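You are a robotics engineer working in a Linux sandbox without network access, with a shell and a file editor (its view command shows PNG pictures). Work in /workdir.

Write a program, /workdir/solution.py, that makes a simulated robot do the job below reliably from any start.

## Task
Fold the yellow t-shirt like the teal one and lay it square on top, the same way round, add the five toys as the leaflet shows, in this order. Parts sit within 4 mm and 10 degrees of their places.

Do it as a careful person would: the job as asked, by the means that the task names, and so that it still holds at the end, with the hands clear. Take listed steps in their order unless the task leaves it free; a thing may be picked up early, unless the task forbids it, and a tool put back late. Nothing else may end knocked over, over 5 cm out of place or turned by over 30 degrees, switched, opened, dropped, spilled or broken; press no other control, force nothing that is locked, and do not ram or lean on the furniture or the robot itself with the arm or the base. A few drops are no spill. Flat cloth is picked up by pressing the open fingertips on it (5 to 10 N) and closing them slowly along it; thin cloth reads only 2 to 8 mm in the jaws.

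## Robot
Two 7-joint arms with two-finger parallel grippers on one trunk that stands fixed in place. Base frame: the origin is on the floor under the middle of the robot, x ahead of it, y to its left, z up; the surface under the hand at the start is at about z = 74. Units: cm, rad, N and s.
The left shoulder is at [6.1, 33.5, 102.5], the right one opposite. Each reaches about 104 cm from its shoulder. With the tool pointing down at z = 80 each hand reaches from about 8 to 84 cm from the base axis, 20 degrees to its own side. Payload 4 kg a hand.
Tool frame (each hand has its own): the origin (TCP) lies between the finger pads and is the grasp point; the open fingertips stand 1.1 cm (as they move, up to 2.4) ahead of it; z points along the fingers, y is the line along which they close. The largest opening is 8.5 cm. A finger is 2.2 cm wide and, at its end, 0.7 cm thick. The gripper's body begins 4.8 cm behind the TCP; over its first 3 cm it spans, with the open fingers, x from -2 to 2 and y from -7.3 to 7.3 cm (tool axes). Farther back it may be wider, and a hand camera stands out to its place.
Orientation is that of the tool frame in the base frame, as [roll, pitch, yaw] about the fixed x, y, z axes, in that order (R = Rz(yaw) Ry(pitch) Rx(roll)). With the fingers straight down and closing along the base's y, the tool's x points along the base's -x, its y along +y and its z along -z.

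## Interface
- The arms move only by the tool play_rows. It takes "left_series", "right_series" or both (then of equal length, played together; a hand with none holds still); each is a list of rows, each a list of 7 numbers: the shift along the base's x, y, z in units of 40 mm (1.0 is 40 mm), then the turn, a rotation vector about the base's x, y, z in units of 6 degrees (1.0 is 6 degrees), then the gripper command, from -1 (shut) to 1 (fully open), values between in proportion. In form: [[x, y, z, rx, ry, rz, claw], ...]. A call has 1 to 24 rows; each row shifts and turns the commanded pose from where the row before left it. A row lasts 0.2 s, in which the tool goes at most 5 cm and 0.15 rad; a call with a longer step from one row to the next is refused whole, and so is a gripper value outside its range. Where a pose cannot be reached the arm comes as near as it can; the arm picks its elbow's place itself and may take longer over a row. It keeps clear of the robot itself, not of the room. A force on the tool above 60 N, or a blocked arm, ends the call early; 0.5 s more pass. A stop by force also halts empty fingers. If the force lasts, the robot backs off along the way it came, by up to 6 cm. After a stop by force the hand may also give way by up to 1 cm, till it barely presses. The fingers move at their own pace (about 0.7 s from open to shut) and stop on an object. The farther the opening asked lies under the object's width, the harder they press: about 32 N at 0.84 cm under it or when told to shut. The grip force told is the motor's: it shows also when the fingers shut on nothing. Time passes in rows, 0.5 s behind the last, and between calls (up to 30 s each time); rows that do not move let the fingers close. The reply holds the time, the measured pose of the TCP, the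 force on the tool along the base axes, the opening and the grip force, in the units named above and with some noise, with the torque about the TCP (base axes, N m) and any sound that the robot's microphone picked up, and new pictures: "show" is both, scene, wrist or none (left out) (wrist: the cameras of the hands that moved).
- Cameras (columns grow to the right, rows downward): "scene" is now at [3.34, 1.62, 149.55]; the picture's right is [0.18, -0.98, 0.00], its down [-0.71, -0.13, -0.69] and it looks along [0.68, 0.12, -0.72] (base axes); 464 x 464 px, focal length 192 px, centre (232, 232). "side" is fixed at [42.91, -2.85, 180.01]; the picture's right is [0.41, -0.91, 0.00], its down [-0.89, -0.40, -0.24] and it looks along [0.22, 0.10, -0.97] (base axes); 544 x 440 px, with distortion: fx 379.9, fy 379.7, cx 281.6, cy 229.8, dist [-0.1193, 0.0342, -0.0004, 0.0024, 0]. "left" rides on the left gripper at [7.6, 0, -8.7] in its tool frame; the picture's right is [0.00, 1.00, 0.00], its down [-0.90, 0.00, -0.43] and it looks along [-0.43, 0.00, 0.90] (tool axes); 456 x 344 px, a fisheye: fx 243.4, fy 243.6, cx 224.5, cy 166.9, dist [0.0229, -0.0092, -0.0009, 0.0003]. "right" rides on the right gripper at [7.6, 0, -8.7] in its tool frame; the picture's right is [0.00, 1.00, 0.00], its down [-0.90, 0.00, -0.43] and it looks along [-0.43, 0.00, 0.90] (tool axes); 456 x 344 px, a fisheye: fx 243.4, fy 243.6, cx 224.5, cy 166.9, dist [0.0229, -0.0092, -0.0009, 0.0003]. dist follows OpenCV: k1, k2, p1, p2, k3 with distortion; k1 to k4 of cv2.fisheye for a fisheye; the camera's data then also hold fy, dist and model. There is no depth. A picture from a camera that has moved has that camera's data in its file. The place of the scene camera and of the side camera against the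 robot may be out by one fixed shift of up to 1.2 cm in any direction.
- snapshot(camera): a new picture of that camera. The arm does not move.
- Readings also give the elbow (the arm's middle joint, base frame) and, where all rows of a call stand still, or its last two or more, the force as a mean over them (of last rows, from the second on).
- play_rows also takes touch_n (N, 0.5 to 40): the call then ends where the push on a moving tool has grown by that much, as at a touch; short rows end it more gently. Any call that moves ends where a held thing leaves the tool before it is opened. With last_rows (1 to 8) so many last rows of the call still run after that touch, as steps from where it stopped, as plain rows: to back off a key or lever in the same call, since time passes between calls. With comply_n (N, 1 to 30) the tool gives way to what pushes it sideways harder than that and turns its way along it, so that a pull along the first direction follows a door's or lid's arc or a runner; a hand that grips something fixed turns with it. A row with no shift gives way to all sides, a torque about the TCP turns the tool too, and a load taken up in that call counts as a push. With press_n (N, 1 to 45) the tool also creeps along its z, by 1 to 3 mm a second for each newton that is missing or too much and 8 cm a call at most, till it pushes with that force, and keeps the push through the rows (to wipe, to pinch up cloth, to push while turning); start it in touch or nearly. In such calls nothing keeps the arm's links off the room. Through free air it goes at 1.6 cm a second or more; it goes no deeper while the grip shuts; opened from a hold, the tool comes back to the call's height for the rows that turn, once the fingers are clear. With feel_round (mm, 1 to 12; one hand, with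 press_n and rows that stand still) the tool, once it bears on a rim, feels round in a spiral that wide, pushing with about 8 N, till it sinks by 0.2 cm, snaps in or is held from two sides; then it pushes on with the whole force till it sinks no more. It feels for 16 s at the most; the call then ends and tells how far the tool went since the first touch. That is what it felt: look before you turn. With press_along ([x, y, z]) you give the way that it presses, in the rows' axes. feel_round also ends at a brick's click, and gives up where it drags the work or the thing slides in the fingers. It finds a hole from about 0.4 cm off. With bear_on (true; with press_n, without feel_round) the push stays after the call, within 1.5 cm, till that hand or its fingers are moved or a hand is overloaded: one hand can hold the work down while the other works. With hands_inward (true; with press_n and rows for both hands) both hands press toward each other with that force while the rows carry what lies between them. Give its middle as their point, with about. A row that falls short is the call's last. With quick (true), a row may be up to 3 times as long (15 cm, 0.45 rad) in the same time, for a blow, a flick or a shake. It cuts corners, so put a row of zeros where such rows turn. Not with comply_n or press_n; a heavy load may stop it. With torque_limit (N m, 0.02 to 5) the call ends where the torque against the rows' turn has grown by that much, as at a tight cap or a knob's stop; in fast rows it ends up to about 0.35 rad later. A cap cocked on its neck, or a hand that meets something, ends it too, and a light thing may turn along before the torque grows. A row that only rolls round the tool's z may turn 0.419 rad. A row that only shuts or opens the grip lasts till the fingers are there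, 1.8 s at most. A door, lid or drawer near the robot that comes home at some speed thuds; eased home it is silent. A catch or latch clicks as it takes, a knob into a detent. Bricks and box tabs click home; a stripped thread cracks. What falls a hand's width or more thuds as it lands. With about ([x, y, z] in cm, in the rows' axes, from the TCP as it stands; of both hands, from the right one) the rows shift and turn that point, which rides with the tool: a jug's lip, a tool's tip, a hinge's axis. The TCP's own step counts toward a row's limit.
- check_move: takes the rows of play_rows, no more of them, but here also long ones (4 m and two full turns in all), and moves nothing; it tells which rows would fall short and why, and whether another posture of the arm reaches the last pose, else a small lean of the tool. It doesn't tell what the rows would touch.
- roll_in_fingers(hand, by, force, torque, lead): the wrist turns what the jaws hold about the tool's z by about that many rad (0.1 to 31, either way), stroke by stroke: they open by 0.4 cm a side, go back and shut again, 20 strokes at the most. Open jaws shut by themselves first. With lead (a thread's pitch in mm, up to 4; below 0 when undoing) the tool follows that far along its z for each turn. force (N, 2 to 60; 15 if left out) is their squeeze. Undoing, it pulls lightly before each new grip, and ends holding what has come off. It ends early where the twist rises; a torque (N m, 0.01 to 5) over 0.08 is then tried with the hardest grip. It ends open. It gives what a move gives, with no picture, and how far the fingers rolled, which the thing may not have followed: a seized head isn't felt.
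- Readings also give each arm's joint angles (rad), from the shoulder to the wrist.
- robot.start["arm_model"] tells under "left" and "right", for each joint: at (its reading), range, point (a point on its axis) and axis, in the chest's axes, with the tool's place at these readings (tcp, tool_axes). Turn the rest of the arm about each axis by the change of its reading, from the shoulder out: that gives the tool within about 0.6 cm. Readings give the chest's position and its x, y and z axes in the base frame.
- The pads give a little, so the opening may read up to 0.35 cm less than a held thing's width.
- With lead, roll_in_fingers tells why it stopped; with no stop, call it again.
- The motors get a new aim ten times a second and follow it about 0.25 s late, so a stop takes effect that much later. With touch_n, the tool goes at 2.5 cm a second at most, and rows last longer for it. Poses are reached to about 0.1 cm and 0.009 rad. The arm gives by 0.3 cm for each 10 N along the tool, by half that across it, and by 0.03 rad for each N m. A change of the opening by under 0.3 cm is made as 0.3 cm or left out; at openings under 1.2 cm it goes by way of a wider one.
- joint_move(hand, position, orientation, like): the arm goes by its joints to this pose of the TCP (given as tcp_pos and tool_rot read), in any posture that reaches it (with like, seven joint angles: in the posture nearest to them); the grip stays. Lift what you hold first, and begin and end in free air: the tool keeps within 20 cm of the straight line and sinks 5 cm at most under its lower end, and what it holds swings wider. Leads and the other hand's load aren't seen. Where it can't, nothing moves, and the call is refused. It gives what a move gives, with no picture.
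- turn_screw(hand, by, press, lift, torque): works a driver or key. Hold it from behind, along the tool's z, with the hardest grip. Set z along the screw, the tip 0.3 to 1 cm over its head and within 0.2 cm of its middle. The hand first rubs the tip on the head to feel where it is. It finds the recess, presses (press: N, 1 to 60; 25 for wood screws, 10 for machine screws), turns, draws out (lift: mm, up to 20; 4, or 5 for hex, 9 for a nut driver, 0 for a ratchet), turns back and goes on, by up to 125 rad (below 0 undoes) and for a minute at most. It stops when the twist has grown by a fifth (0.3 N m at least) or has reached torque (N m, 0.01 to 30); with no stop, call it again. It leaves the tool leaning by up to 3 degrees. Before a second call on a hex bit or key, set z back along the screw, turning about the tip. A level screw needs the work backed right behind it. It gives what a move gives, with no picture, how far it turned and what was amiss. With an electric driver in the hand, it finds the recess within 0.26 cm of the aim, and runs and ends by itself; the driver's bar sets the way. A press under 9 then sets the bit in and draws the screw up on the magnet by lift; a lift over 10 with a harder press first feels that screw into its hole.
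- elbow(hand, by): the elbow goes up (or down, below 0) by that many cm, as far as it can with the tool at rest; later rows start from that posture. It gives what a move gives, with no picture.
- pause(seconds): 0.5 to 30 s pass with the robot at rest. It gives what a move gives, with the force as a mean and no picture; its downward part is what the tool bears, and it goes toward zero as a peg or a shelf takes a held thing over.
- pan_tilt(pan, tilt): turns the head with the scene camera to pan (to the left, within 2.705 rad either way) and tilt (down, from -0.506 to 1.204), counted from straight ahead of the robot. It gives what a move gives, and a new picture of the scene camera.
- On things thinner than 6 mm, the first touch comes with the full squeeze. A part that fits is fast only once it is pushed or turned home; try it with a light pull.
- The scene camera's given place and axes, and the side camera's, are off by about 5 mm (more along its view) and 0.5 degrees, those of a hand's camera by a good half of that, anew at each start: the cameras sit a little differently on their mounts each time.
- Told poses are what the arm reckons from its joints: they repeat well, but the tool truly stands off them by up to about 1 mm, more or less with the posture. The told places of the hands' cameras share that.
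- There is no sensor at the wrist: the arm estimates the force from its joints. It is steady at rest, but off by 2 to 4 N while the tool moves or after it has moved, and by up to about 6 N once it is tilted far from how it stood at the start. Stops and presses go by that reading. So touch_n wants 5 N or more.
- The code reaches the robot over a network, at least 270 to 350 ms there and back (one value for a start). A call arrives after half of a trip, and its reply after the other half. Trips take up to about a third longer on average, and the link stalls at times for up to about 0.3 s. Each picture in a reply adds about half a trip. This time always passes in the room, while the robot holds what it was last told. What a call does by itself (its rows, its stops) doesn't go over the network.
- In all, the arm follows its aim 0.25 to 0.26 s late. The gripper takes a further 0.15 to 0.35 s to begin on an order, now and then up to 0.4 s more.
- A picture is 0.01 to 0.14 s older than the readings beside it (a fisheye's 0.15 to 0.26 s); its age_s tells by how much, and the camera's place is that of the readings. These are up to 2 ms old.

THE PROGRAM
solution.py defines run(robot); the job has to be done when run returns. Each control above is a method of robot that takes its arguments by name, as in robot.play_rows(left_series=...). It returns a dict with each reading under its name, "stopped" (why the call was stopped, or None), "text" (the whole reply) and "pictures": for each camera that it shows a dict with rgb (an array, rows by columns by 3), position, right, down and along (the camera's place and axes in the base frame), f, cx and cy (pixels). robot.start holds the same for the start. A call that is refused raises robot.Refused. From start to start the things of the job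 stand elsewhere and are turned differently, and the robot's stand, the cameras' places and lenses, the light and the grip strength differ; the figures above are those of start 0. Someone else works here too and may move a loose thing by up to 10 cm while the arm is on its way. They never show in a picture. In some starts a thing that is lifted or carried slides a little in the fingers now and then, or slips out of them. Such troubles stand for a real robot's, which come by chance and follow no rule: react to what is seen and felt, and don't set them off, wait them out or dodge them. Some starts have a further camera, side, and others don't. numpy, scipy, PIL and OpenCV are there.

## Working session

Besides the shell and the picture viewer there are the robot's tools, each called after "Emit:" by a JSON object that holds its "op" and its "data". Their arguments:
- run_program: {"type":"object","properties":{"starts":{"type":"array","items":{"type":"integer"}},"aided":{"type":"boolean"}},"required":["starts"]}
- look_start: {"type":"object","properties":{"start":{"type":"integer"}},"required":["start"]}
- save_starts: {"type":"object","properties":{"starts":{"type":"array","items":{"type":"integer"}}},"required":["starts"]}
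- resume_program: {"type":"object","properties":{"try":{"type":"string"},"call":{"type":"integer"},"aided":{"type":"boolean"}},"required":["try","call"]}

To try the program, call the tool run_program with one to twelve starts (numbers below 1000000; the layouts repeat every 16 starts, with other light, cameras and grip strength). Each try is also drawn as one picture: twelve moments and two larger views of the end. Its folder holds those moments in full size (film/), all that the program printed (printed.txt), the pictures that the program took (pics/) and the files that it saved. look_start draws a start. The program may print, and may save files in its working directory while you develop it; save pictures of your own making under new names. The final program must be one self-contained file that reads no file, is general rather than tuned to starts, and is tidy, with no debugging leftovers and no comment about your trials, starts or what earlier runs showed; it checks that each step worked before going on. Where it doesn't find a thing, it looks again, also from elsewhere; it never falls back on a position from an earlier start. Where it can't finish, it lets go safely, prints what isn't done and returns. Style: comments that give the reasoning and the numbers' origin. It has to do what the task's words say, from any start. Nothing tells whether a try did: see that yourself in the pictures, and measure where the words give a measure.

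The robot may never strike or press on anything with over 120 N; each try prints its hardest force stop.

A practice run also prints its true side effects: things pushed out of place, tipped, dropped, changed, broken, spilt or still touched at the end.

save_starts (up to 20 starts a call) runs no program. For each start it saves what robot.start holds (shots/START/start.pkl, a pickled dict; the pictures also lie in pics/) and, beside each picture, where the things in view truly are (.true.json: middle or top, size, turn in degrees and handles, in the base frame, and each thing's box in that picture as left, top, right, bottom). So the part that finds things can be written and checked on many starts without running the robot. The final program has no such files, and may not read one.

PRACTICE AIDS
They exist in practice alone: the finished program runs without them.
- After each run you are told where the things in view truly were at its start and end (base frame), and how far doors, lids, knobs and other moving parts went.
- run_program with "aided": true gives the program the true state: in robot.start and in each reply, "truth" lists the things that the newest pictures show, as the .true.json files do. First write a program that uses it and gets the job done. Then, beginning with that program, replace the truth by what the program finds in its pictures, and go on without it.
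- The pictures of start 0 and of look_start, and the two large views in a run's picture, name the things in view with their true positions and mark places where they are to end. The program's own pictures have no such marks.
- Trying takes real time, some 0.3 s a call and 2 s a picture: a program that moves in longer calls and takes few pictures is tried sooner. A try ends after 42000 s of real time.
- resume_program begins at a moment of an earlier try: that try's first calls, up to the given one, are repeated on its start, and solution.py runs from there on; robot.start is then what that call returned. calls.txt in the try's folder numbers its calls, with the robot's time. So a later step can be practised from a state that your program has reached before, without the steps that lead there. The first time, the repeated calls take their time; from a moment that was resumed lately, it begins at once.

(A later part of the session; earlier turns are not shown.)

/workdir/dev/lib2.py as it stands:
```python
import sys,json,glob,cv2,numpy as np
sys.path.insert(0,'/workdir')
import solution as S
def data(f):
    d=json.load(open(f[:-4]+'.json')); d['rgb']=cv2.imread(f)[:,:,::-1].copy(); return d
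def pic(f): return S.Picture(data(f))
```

```bash
cd /workdir; cat dev/src/e_toys.py dev/src/f_run.py; cat dev/shear.py dev/stage2.py /tmp/v30.py
```

```text
# ---------------------------------------------------------------- the toys

LEAN = 15           # lets the hand camera see the toy between the fingers
STEEPEST = 84       # with more lean, the hand that holds a toy upright would be on the table
ABOVE = 15.0        # with the TCP this high, the fingertips pass 2 over the tallest toy
# A toy that falls far tips over and may roll off the table. So its foot is carried just over the table up to a
# place beside the tray, and only from there on 1.2 over the tray's wall.
LOW, HIGH = 1.0, TRAY_HEIGHT + 1.2
BESIDE_TRAY = list(product(range(-14, 17, 3), (-7, -12, -18)))
# Boxes in the block's frame: table, tray, shirts, and the strip behind the tray where the leaflet stands.
FIXTURES = np.array([[(-99, -99, -9), (99, 99, 0)], [(-14.6, -3.6, 0), (14.6, 28, TRAY_HEIGHT)],
                     [(-12, 5, 0), (12, 26, SHIRTS_TOP)], [(22, -19, 0), (50, 35, 27)]])
Leg = namedtuple('Leg', 'cost start end')


def hand_points(gap):
    """Corners of the fingers, their links, the gripper's body and the camera, in the tool frame."""
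    side = gap / 2
    profile = [(1.1, side + 0.7, 2.2), (1.1, side + 1.1, 0.4), (1.1, side + 1.4, -1), (1.4, side + 2.8, -3),
               (2, 7, -5), (2, 3.5, -5), (2, 0, -5), (2, 7, -8), (4, 2, -8.5),
               (4.5, 3, -12), (4.5, 0, -12), (4.5, 3, -20), (4.5, 0, -20)]
    signs = np.array(list(product((-1, 1), repeat=3)))
    return np.vstack([(np.array(profile)[:, None] * signs[1::2]).reshape(-1, 3), CAMERA + 2 * signs])


def at_height(goal, z):
    return goal._replace(at=np.append(goal.at[:2], z))


def over(goal, height=ABOVE):
    return at_height(goal, max(goal.at[2], TABLE + height))


def lean_for(held):
    """The tool's lean at which a held toy is upright."""
    return np.degrees(np.arctan2(held.axis[0], -held.axis[2]))


def grasps(toy, pose):
    """Goals that grip the toy, from above its top if it stands, else from its side, each with a small cost."""
    if pose.axis[2] > 0.7:
        # Near the top, so that a toy that slips down to the table comes clear of the fingers and is not dragged
        # against the light tray. The fingertips, 2.5 lower, must also end over the tray's wall.
        at = pose.foot + max(toy.height - 1.5, 5.9) * pose.axis
        tilt = Rotation.align_vectors([pose.axis], [UP])[0].as_matrix()
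        return [(Goal(at, tilt @ tool(heading, LEAN), toy.width + 2.2), abs(heading) / 600) for heading in range(-120, 121, 15)]
    # Leaning towards the toy's foot, the hand still comes from above once the toy is upright. Any other grasp only
    # serves to lay the toy in a better place, and so counts as much as touching something.
    slants = (0, 65), (0, 78), (180, -50), (180, -65), (0, 90), (0, 115), (180, -90), (180, -115)
    options = []
    for along, roll, (heading, lean), play in product((toy.height - 1.5, 5, 2.5), (0, -20, 20), slants, (2.6, 1.4)):
        if along > 3 or abs(lean) > STEEPEST:
            turn = upright_to(pose.axis) @ turned('z', roll) @ tool(heading, lean)
            at = pose.foot + along * pose.axis - turn[:, 2] * (2.9 - toy.width / 2)     # fingertips 0.5 over the table
            cost = (abs(roll) + abs(lean) - along - 10 * play) / 100 + (abs(lean) > STEEPEST)
            options.append((Goal(at, turn, toy.width + play), cost))
    return options


class Packer:
    """Seats the toys with the right hand. A held toy's pose is given in the tool frame."""

    def __init__(self, arms, pile):
        self.arms = arms
        arms.point = TCP
        self.camera = CAMERA
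        self.block = Frame(pile(*BLOCK_FROM_PILE), pile.yaw)
        self.poses, self.loose, self.blocked = {}, list(TOYS), []

    # ---- moving

    def here(self):
        return Goal(self.arms.at('right'), self.arms.turn('right'))

    def go(self, *goals, step=2.5):
        return self.arms.attempt(*({'right': goal} for goal in goals), step=step)

    def can(self, *goals):
        return self.arms.can(*({'right': goal} for goal in goals))

    def travel(self, goal):
        """Straight up out of the toys, then across to the goal or to a place over it."""
        if not self.go(over(self.here()), over(goal), step=3.5):
            log('  travel by joints', [l for l in self.arms.now['text'].split('\n') if 'row' in l])  # DEV
            # A joint is at its end. On a way by the joints the tool may sink by 5 cm.
            self.go(over(self.here(), ABOVE + 7))
            self.arms.swing('right', over(goal, ABOVE + 7))
            self.arms.move({'right': over(goal)})

    def lower(self, z):
        """Goes down to this height or till it touches, and tells how far it stayed over it."""
        self.arms.attempt({'right': at_height(self.here(), z)}, step=0.5, touch_n=6)
        return self.here().at[2] - z

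    def reach(self, goal):
        """Goes to the goal from above. False if something was in the way, which later plans then bear in mind."""
        self.travel(goal)
        if self.lower(goal.at[2]) < 0.6:
            return True
        info(self.arms, '  BLOCKED')  # DEV
        self.blocked.append(goal)
        return False

    def set_gap(self, gap):
        self.arms.attempt({'right': Goal(gap=gap)}, {'right': Goal(), 'rows': 2})

    # ---- looking

    def picture(self, tag):  # DEV
    #FINAL def picture(self):
        """The camera's told place strays by up to 3 mm against the tool, so it is reckoned from the tool at rest."""
        self.arms.now = self.arms.robot.pause(seconds=0.5)
        picture = self.arms.picture('right', tag)  # DEV
        #FINAL picture = self.arms.picture('right')
        picture.position = self.here().at + self.here().turn @ self.camera
        return picture

    def look(self, target, distance, heading, lean):
        self.travel(self.arms.viewpoint('right', target, distance, self.block.yaw + heading, lean))
        return self.picture('look')

    def look_round(self):
        """Two pictures of the toys from opposite sides, and one from straight over the block."""
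        return [self.look(self.block(0, -15, 3), 30, 65, 35), self.look(self.block(0, -4, 3), 30, -80, 35),
                self.look(self.block(-2, 0, 3), 26, 0, 25)]

    def calibrate(self):
        """The camera sits some mm off its place on the hand, more than a hole allows; the empty holes show how much."""
        for _ in range(TRIES):
            pictures = self.look_round()
            self.block = find_block(pictures[-1], self.block)
            blocks, contrasts = zip(*(fit_holes(picture, find_block(picture, self.block), TOYS, 4) for picture in pictures))
            error = camera_error(pictures, blocks)
            places = np.array([block.origin - picture.axes @ error for block, picture in zip(blocks, pictures)])
            log('calibrate', error, np.array(contrasts), places.ravel(), [round(b.yaw, 2) for b in blocks]); truth('gift tray')  # DEV
            if min(contrasts) > 0.25 and np.ptp(places, axis=0).max() < 0.4:
                self.camera = self.camera - self.here().turn.T @ pictures[-1].axes @ error
                self.block = Frame(places[-1], blocks[-1].yaw)
                return
        raise Failed('the holes in the block are not to be seen')

    def survey(self):
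        """Looks where the block and all the toys are now."""
        pictures = self.look_round()
        # The next toy's hole is left out, since it may have been filled. Under three holes do not tell the turn well.
        for start in (self.block, find_block(pictures[-1], self.block)):
            block, contrast = fit_holes(pictures[-1], start, self.loose[1:] or self.loose, 3 if len(self.loose) > 3 else 2)
            log('block', block.origin, block.yaw, float(contrast))  # DEV
            if contrast > 0.35:
                self.block = block
                break
        self.loose = [toy for toy in TOYS if not is_seated(toy, self.block, pictures)]
        self.poses = {toy: Sighting(toy, pictures).search(self.block) if toy in self.loose
                      else Pose(self.block(toy.hole, 0, HOLE_FLOOR), UP) for toy in TOYS}
        # A toy that fell may have rolled off to the side, behind the tray or towards the robot.
        for u, v in ((-10, -28), (10, -28), (8, -8), (0, 15), (-12, -12)):
            if not self.loose or self.poses[self.loose[0]] is not None:
                break
            pictures = pictures[-1:] + [self.look(self.block(u, v), 40, 0, 25)]
            self.poses[self.loose[0]] = Sighting(self.loose[0], pictures).search(self.block)
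        for toy in self.loose: p = self.poses[toy]; log('  pose', toy.name, *(() if p is None else (toy.middle(p), p.axis, Sighting(toy, pictures).likeness(p)))); truth(toy.name.replace('chalk', 'sidewalk chalk'))  # DEV

    def look_closely(self, toy):
        """The toy's exact pose, or None if it is no longer there."""
        pose = self.poses[toy]
        if pose.axis[2] == 1:
            self.travel(self.grasp(toy))
            sighting = Sighting(toy, [self.picture('hover')])
            pose = sighting.fit(pose, np.eye(3)[:2])
        else:
            sighting = Sighting(toy, [self.look(toy.middle(pose) + [1, side, 0], 24, 0, 25) for side in (-6, 6)])
            pose = sighting.fit_freely(pose)
        log('  close', toy.name, toy.middle(pose), pose.axis, sighting.likeness(pose)); truth(toy.name.replace('chalk', 'sidewalk chalk'))  # DEV
        return pose if sighting.likeness(pose) > 0.3 else None

    def edges(self, toy, held):
        """The edges that the hand camera sees on the held toy, as a unit vector. Light and shade hardly change them."""
        picture, hand = self.picture('held'), self.here()
        outline = picture.project(hand.at + toy.rings(held, [0, toy.height]) @ hand.turn.T)
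        slopes = np.gradient(cv2.GaussianBlur(np.log(picture.rgb + 0.05), (0, 0), 1.5), axis=(0, 1))
        return unit((np.array(slopes) * hull_mask(outline, picture.rgb.shape[:2])[..., None]).ravel())

    # ---- planning

    def nearness(self, toy, points, margin):
        """The sum over all things but the toy of how far, squared, the points come nearer to them than the margin."""
        local = self.block.local(points)[:, None]
        gaps = list(np.maximum(FIXTURES[:, 0] - local, local - FIXTURES[:, 1]).max(axis=2).min(axis=0))
        gaps += [other.distance(pose, points).min() for other, pose in self.poses.items() if other != toy and pose is not None]
        return np.sum(np.clip(margin - np.array(gaps), 0, 3) ** 2)

    def crowding(self, toy, goal, carried=()):
        """0 where the hand and what it carries keep 1 cm from everything; a touch counts 1, as does a goal found blocked."""
        alike = sum(np.linalg.norm(goal.at - old.at) < 1.5 and np.vdot(goal.turn, old.turn) > 2.8 for old in self.blocked)
        return alike + self.nearness(toy, goal.at + np.vstack([hand_points(goal.gap or toy.width), *carried]) @ goal.turn.T, 1)

    def grasp(self, toy):
        """The roomiest grasp in reach."""
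        for goal, _ in sorted(grasps(toy, self.poses[toy]), key=lambda option: self.crowding(toy, option[0]) + option[1]):
            if wrist_distance('right', goal.at, goal.turn, TCP) < WRIST_REACH + 2 and self.can(over(goal), goal):
                return goal
        raise Failed(f'the {toy.name} is out of reach')

    def upright_at(self, held, foot, heading=0):
        """The goal at which the held toy stands upright with its foot there."""
        turn = tool(self.block.yaw + heading, lean_for(held))
        return Goal(foot - turn @ held.foot, turn)

    def lying_at(self, toy, held, under, heading):
        """The goal at which the held toy lies with its middle over that place and its top towards the heading."""
        axis = turned('z', self.block.yaw + heading)[:, 0]
        turn = upright_to(axis) @ tool(0 if held.axis[0] > 0 else 180, lean_for(held))
        return Goal(under + toy.width / 2 * UP - turn @ toy.middle(held), turn)

    def lowest_leg(self, toy, carried, start, end):
        """The level leg between the places over two goals that costs least in crowding, height and length."""
        spin = Rotation.from_matrix(end.turn @ start.turn.T).as_rotvec()
        length = np.linalg.norm(end.at - start.at)
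        parts = np.linspace(0, 1, 3 + int(length / 2.5 + 3 * np.linalg.norm(spin)))
        turns = Rotation.from_rotvec(np.outer(parts, spin)).as_matrix() @ start.turn
        legs = []
        for rise in (0, 4, 7, 11):
            a, b = (at_height(goal, max(start.at[2], end.at[2]) + rise) for goal in (start, end))
            worst = max(self.crowding(toy, Goal(a.at + (b.at - a.at) * f, turn), carried) for f, turn in zip(parts, turns))
            legs.append(Leg(worst + 0.03 * rise + 0.002 * length, a, b))
            if worst < 0.1:
                break
        return min(legs, key=lambda leg: leg.cost)

    # ---- handling

    def holds(self, toy):
        # Empty jaws go on to the opening asked, 0.5 under the toy's width; the pads give by 0.2 at most here.
        return toy.width - 0.35 < self.arms.opening('right') < toy.width + 0.3

    def pick(self, toy):
        """Grips the toy and returns its pose in the hand, or None."""
        self.poses[toy] = pose = self.look_closely(toy)
        if pose is None:
            return None
        grasp = self.grasp(toy)
        log('  grasp', grasp.at, np.degrees(Rotation.from_matrix(grasp.turn).as_euler('xyz')), float(self.crowding(toy, grasp)))  # DEV
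        lying = pose.axis[2] == 0
        if lying and self.crowding(toy, grasp) > 1.5 or not self.reach(grasp):
            if lying:
                self.shove(toy)
            return None
        self.set_gap(toy.width - 0.5)       # about 20 N; the toys are thin plastic, card and chalk
        info(self.arms, '  grip')  # DEV
        hand = self.here()
        held = Pose((pose.foot - hand.at) @ hand.turn * [1, 0, 1], unit(pose.axis @ hand.turn * [1, 0, 1]))   # the pads centre it
        return held if self.holds(toy) else None

    def shove(self, toy):
        """Makes room for the fingers beside a lying toy: shut, they push it along its axis till an end lies free."""
        pose, ways = self.poses[toy], []
        for onward, length in product((pose.axis, -pose.axis), range(4, 23, 3)):
            later = pose._replace(foot=pose.foot + length * onward)
            if (self.block.local(toy.middle(later))[:2] < (-17, -26)).any():      # the table's edges are just beyond
                continue
            course = np.linspace(toy.middle(pose), toy.middle(later) + toy.height / 2 * onward, 12)
            outlook = min(self.crowding(toy, goal) + cost for goal, cost in grasps(toy, later))
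            outlook += self.nearness(toy, course, toy.width / 2) + 0.03 * length
            for aside, heading in product((0, -0.6, 0.6), range(-120, 121, 30)):
                # The fingertips come down 1 clear of the toy's end and stay 0.8 over the table.
                tips = toy.middle(pose) - (toy.height / 2 + 2.2) * onward + aside * np.cross(UP, onward)
                turn = tool(heading, LEAN)
                start = np.append(tips[:2], TABLE + 0.8) - 2.4 * turn[:, 2]
                way = [Goal(at, turn, 0.1) for at in np.linspace(start, start + (length + 1.2) * onward, 2 + length // 3)]
                ways.append((outlook + max(self.crowding(toy, goal) for goal in way), way[0], way[-1]))
        for _, start, end in sorted(ways, key=lambda way: way[0])[:40]:
            if self.can(over(self.here()), over(start), start, end, over(end)):
                log('  shove', float(_), start.at, end.at, np.degrees(Rotation.from_matrix(end.turn).as_euler('xyz')))  # DEV
                if self.reach(start):
                    self.arms.attempt({'right': end}, step=0.5, touch_n=8)
                self.go(over(self.here()))
                return

    def insert(self, toy, held):
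        """Carries the toy to its hole and lowers it in; if that does not work, it stands it beside the tray."""
        edges, opening = self.edges(toy, held), self.arms.opening('right')

        def unmoved():
            """A toy at rest in the fingers keeps the opening, and its edges match by 0.75 or more; 2 mm halve that."""
            log('  match', float(self.edges(toy, held) @ edges), self.arms.opening('right') - opening); truth(toy.name.replace('chalk', 'sidewalk chalk'))  # DEV
            return abs(self.arms.opening('right') - opening) < 0.1 and self.edges(toy, held) @ edges > 0.5

        carried = toy.rings(held, [0, 3, 6])[:, ::3]
        start = self.here()._replace(at=self.here().at + LOW * UP)
        hole = self.upright_at(held, self.block(toy.hole, 0, HIGH))
        if sabotage(self, toy, held, hole): return  # DEV
        ways = []
        for spot in [self.block.local(self.poses[toy].foot)[:2], *BESIDE_TRAY]:
            beside = self.upright_at(held, self.block(*spot, LOW))
            first, last = self.lowest_leg(toy, carried, start, beside), self.lowest_leg(toy, carried, beside, hole)
            # A short last leg also keeps the toy from passing over other holes, into which it might slip.
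            ways.append((first.cost + 3 * (last.cost + self.crowding(toy, beside, carried)), first, beside, last))
        _, first, beside, last = min(ways, key=lambda way: way[0])
        log('  way', float(_), first.start.at, first.end.at, last.start.at, last.end.at)  # DEV
        if self.go(first.start, first.end, last.start) and unmoved() and self.go(last.end):
            self.picture('above'); truth(toy.name.replace('chalk', 'sidewalk chalk'))  # DEV
            if self.seat(toy, at_height(hole, hole.at[2] - HIGH + HOLE_FLOOR), unmoved):
                return
            # It may have slid down to the fingertips, and must clear the wall even then.
            self.go(*(over(goal, hole.at[2] + 3 - TABLE) for goal in (last.end, last.start)))
        if self.holds(toy):
            self.lower(beside.at[2] - LOW - 0.5)
            info(self.arms, '  set down')  # DEV

    def seat(self, toy, goal, unmoved):
        """Lowers the toy into its hole. True once it is in, or has left the fingers."""
        # A hole takes the toy from 0.3 off. Rubbing it round the rim would tilt it and drag the tray, so it is
        # lifted and tried again a little aside.
        for aside in (np.zeros(3), *0.35 * CIRCLE[[9, 27, 3, 21, 15, 33]]):
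            if aside.any():
                z = self.here().at[2] + 0.8
                self.go(at_height(self.here(), z), at_height(goal._replace(at=goal.at + aside), z), step=0.5)
            short = self.lower(goal.at[2] - 0.2)
            info(self.arms, f'  in {short:.2f}')  # DEV
            if short < 1.4 or not self.holds(toy):      # the rim is 2.5 over the hole's floor
                return True
            if not unmoved():
                break
        return False

    def stand(self, toy, held):
        """Stands a fallen toy on a free spot beside the tray or, if the grasp does not allow that, lays it there."""
        carried = toy.rings(held, [0, 3, 6])[:, ::3]
        start = self.here()._replace(at=self.here().at + 4 * UP)

        def cost(end):
            spin = Rotation.from_matrix(end.turn @ start.turn.T).magnitude()
            length = np.linalg.norm(end.at - start.at)
            return self.crowding(toy, end._replace(gap=toy.width + 2.2), carried) + 0.005 * length + 0.05 * spin

        spots = [self.block(u, v, LOW) for u, v in BESIDE_TRAY if u > -10 and v < -10]
        if abs(lean_for(held)) < STEEPEST:
            ends = [self.upright_at(held, spot, heading) for spot, heading in product(spots, range(-180, 180, 30))]
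        else:       # with its top towards the robot, from where the hand can best lean over it
            ends = [self.lying_at(toy, held, spot, heading) for spot, heading in product(spots, range(105, 256, 25))]
        ends = [end for end in ends if WRIST_NEAREST + 3 < wrist_distance('right', end.at, end.turn, TCP) < WRIST_REACH - 3]
        for end in sorted((end for end in ends if cost(end) < 1), key=cost):
            leg = self.lowest_leg(toy, carried, start, end)
            if self.can(leg.start, leg.end, end, over(end)):
                log('  stand', float(cost(end)), float(leg.cost), leg.start.at, leg.end.at, end.at, np.degrees(Rotation.from_matrix(end.turn).as_euler('xyz')))  # DEV
                # With the hand on its side the force reading drifts, so only the last cm goes by touch.
                if self.go(leg.start, leg.end, end):
                    self.lower(end.at[2] - LOW - 1)
                info(self.arms, '  stood')  # DEV
                return
        self.blocked.append(self.here())        # the wrist cannot turn from this grasp; the next round takes another

    def run(self):
        """Each round looks afresh, so it makes no difference whether a toy was moved, slipped or fell."""
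        self.calibrate()
        for _ in range(4 * len(TOYS)):
            self.survey()
            if not self.loose:
                return
            toy = self.loose[0]
            if self.poses[toy] is None:
                raise Failed(f'the {toy.name} is not to be found')
            held = self.pick(toy)
            if held is not None:
                (self.insert if self.poses[toy].axis[2] == 1 else self.stand)(toy, held)
            self.set_gap(max(self.arms.gap['right'], toy.width + 1.4))
        raise Failed(f'the {toy.name} would not go into its hole')


# ---------------------------------------------------------------- the job

def retire(arms):
    """Sets down by touch whatever the hands still hold, opens them and lifts them clear."""
    holding = [hand for hand in HANDS if arms.opening(hand) > arms.gap[hand] + 0.1]
    if holding:
        arms.attempt({hand: at_height(Goal(arms.at(hand)), TABLE + 2) for hand in holding}, step=0.5, touch_n=6)
    arms.attempt({**{hand: Goal(gap=min(arms.opening(hand) + 2, OPEN)) for hand in HANDS}, 'rows': 4},
                 {hand: over(Goal(arms.at(hand)), ABOVE + 5) for hand in HANDS}, step=2)


def run(robot):
    arms = Arms(robot)
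    undone = 'the yellow shirt is not folded onto the teal one, and no toy is in'
    try:
        pile = fold(arms)
        flaws = check_packet(arms, pile)
        if flaws:
            print(f"Not done: the yellow shirt lies on the teal one, but not neatly ({'; '.join(flaws)}).")
        else:
            print('The yellow shirt lies folded on the teal one.')
        undone = 'not all the toys are in'
        Packer(arms, pile).run()
        print('The five toys are in their holes.')
        info(arms, 'DONE')  # DEV
    except (Failed, robot.Refused) as reason:
        print(f'Not done: {undone} ({reason}).')
        info(arms, 'failed'); arms.picture('scene', 'failed')  # DEV
        retire(arms)
import sys,os,pickle; sys.path.insert(0,'/workdir/dev')
from stage2 import *
def get(d):
    if glob.glob(d+'/s0*.pkl'):
        f=lambda *t:next((S.Picture(pickle.load(open(g[-1],'rb'))['pic']) for x in t if (g:=sorted(glob.glob(f'{d}/s0*_{x}_*.pkl')))),None)
        if glob.glob(d+'/s0*_bench_*.pkl'):
            b=sorted(glob.glob(d+'/s0*_bench_*.pkl')); L=lambda x:S.Picture(pickle.load(open(x,'rb'))['pic'])
            e=sorted(glob.glob(d+'/s0*_end_*.pkl')); return dict(flip=L(b[1]),tuck=L(b[-1]),end=L(e[int(os.environ.get('END',0))]) if e else None)
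        return dict(flip=f('flip'),tuck=f('tuck'),end=f('end'))
    return {k:(pic(v) if v else None) for k,v in stages(d).items()}
def cactus(p,frame,ur,vr,h):
    plan=S.Plan(frame,ur,vr,h,0.1); y=S.largest_patch(plan.of(p,p.colour('yellow'))>0.5); g=S.largest_patch(y&(plan.of(p,p.colour('green'))>0.5))
    q=frame.local(plan.points[g])[:,:2]; c=q.mean(0); lo,hi=np.percentile(q[:,0],[0.5,99.5])
    a=q[q[:,0]<lo+2].mean(0); b=q[q[:,0]>hi-1.2].mean(0); return c,np.degrees(np.arctan2(b[1]-a[1],b[0]-a[0]))
def slope(v,e,v0,v1):
    k=(v>v0)&(v<v1); return -np.degrees(np.arctan(np.polyfit(v[k],e[k],1)[0]))
def measure(d):
    n=int(d.split('start')[1]); t=TRAYS[n%16]; pile=S.Frame((t[0]-0.1,t[1]+3.2)); P=get(d)
    if P['end'] is None or P['tuck'] is None: return None
    bench=S.Frame((max(pile.origin[0]-17,46.5),pile.origin[1]+21.5)); r={}
    s=S.Outline(P['flip'],bench,(-10,52),(-10,42),0.7); R=s.side(s.right,s.neck[0]-38,s.neck[0]-4); r['f_right']=s.neck[1]-R(s.neck[0]-5); r['f_yaw']=np.degrees(R[1]); r['f_hem']=slope(s.v,s.near,R(2)+2,R(2)+15)
    s=S.Outline(P['tuck'],bench,(-10,52),(-12,36),0.9); nu,nv=s.neck
    L,R=(s.side(e,nu-33,nu-5) for e in (s.left,s.right)); M=(L+R)/2; yaw=np.degrees(M[1])
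    r.update(yaw=yaw,off=nv-M(nu),wid=(L-R)(nu-21),taper=(L-R)(nu-5)-(L-R)(nu-37),hem=slope(s.v,s.near,R(0)+1.5,L(0)-1.5)-yaw)
    tips=[(s.far[k].max(),s.v[k][s.far[k].argmax()]) for k in (abs(s.v-nv-5.5)<1.2,abs(s.v-nv+5.5)<1.2)]
    r['tips']=-np.degrees((tips[0][0]-tips[1][0])/11)-yaw
    c,a=cactus(P['tuck'],bench,(10,45),(-12,36),0.9); r['cac']=a-yaw; r['coff']=c[1]-M(c[0]); r['len']=nu-np.interp(M(0),s.v,s.near)
    s=S.Outline(P['end'],pile,(-20,20),(-18,18),4.8); c,a=cactus(P['end'],pile,(-14,14),(-14,14),5.5)
    L,R=(s.side(e,-9,7) for e in (s.left,s.right))
    r.update(Ecac=a,Eneck=s.neck[1],Eneck_u=s.neck[0],EL=np.degrees(L[1]),ER=np.degrees(R[1]),Enear=slope(s.v,s.near,-6,6),Emid=(L+R)(-9)/2,Ewn=(L-R)(-9),Ewf=(L-R)(7),Eu=np.median(s.near))
    r['Erel']=s.neck[1]-(s.left.max()+s.right.min())/2
    return r
if __name__=='__main__':
    rows=[]
    for run in sys.argv[1:]:
        for d in sorted(glob.glob(f'/workdir/runs/{run}_*')):
            try: r=measure(d)
            except Exception as e: print(d,e); continue
            if r is None: continue
            if not rows: print(' '*8+' '.join(f'{k[:6]:>6}' for k in r))
            rows.append(r); print(run,f"{d.split('start')[1]:>4}"[:4],' '.join(f'{v:6.1f}' for v in r.values()))
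    K=list(rows[0]); A=np.array([[r[k] for k in K] for r in rows]); print('mean    ',' '.join(f'{v:6.1f}' for v in A.mean(0))); print('sd      ',' '.join(f'{v:6.1f}' for v in A.std(0)))
    for e in ('Ecac','Eneck','Erel'): print(f'{e:8}',' '.join(f'{v:6.2f}' for v in np.corrcoef(A.T)[K.index(e)]))
    pickle.dump(rows,open('/tmp/rows.pkl','wb'))
# stage2.py RUN stage(flip|tuck|end) COLS : top views from the pics of a final-build run
import sys,os; sys.path.insert(0,'/workdir/dev')
from lib2 import *
TRAYS={0:(65,-5.5),1:(55,-5.5),3:(55,-5.5),4:(55,-5.5),2:(60,-5.5),5:(60,-15.5),7:(60,-15.5),8:(60,-15.5),6:(60,-10.5),9:(60,-10.5),10:(55,-10.5),11:(65,-20.5),12:(50,-5.5),13:(50,-0.5),14:(50,-15.5),15:(55,-20.5)}
def stages(d):
    fs=[f for f in sorted(glob.glob(d+'/pics/*.png')) if not os.path.basename(f).startswith('000')]
    lefts=[f for f in fs if f.endswith('left.png')]; high=[f for f in lefts if data(f)['position'][2]>108]
    after=[f for f in fs if f>lefts[-1]]
    return dict(flat=high[0],flip=high[1] if len(high)>1 else None,tuck=high[-1] if len(high)>2 else None,end=after[1] if len(after)>1 else None)
if __name__=='__main__':
    run,stage,cols=sys.argv[1],sys.argv[2],int(sys.argv[3]); ims=[]; from shear import get
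    for d in sorted(glob.glob(f'/workdir/runs/{run}_*')):
        n=int(d.split('start')[1]); t=TRAYS[n%16]; pile=S.Frame((t[0]-0.1,t[1]+3.2)); f=get(d)[stage]
        if f is None: continue
        p=f; bench=S.Frame((max(pile.origin[0]-17,46.5),pile.origin[1]+21.5))
        plan=S.Plan(pile,(-16,16),(-14,14),4.8,0.07) if stage=='end' else S.Plan(bench,(-8,48),(-8,30),0.8,0.11)
        im=np.uint8(np.clip(plan.of(p,p.rgb)/np.percentile(p.rgb,97)*235,0,255))[::-1,::-1,::-1].copy()
        if stage=='end':
            c=lambda u,v:(int((14-v)/0.07),int((16-u)/0.07)); cv2.rectangle(im,c(11.45,9.45),c(-11.45,-9.45),(255,255,255),1); cv2.line(im,c(16,0),c(12,0),(255,255,255),1)
        cv2.putText(im,str(n),(4,18),0,0.6,(0,0,255),2); ims.append(im)
    while len(ims)%cols: ims.append(ims[0]*0)
    cv2.imwrite(f'/workdir/view/{stage}.png',np.vstack([np.hstack(ims[i:i+cols]) for i in range(0,len(ims),cols)]))
import sys; sys.path.insert(0,'/workdir/dev')
from stage2 import *
def ortho(p,bench,tag):
    plan=S.Plan(bench,(-6,50),(-8,34),0.7,0.125)
    im=np.uint8(np.clip(plan.of(p,p.rgb)/np.percentile(p.rgb,97)*235,0,255))[::-1,::-1,::-1].copy()
    for u in range(0,50,5): cv2.putText(im,str(u),(2,int((50-u)*8)+4),0,0.4,(0,0,255))
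    for v in range(-5,34,5): cv2.putText(im,str(v),(int((34-v)*8)-6,12),0,0.4,(0,0,255))
    cv2.putText(im,tag,(40,440),0,0.5,(0,0,255),1); return im
ims=[]
for spec in sys.argv[2:]:
    run,n,k=spec.split(':'); n=int(n); d=f'/workdir/runs/{run}_start{n}'
    t=TRAYS[n%16]; pile=S.Frame((t[0]-0.1,t[1]+3.2)); bench=S.Frame((max(pile.origin[0]-17,46.5),pile.origin[1]+21.5))
    st=stages(d); lefts=[f for f in sorted(glob.glob(d+'/pics/*left.png'))]
    f=lefts[lefts.index(st['flip'])-1] if k=='laid' else st[k]
    ims.append(ortho(pic(f),bench,spec))
c=int(sys.argv[1])
while len(ims)%c: ims.append(ims[0]*0)
cv2.imwrite('/workdir/view/r1.png',np.vstack([np.hstack(ims[i:i+c]) for i in range(0,len(ims),c)]))
```

```bash
cd /workdir; python3 /tmp/v30.py 4 034:283:flat 034:283:laid 034:283:flip 034:283:tuck 034:285:flat 034:285:laid 034:285:flip 034:285:tuck 034:274:flat 034:274:laid 034:274:flip 034:274:tuck; python3 dev/stage2.py 034 end 4
```

```text
(no output)
```

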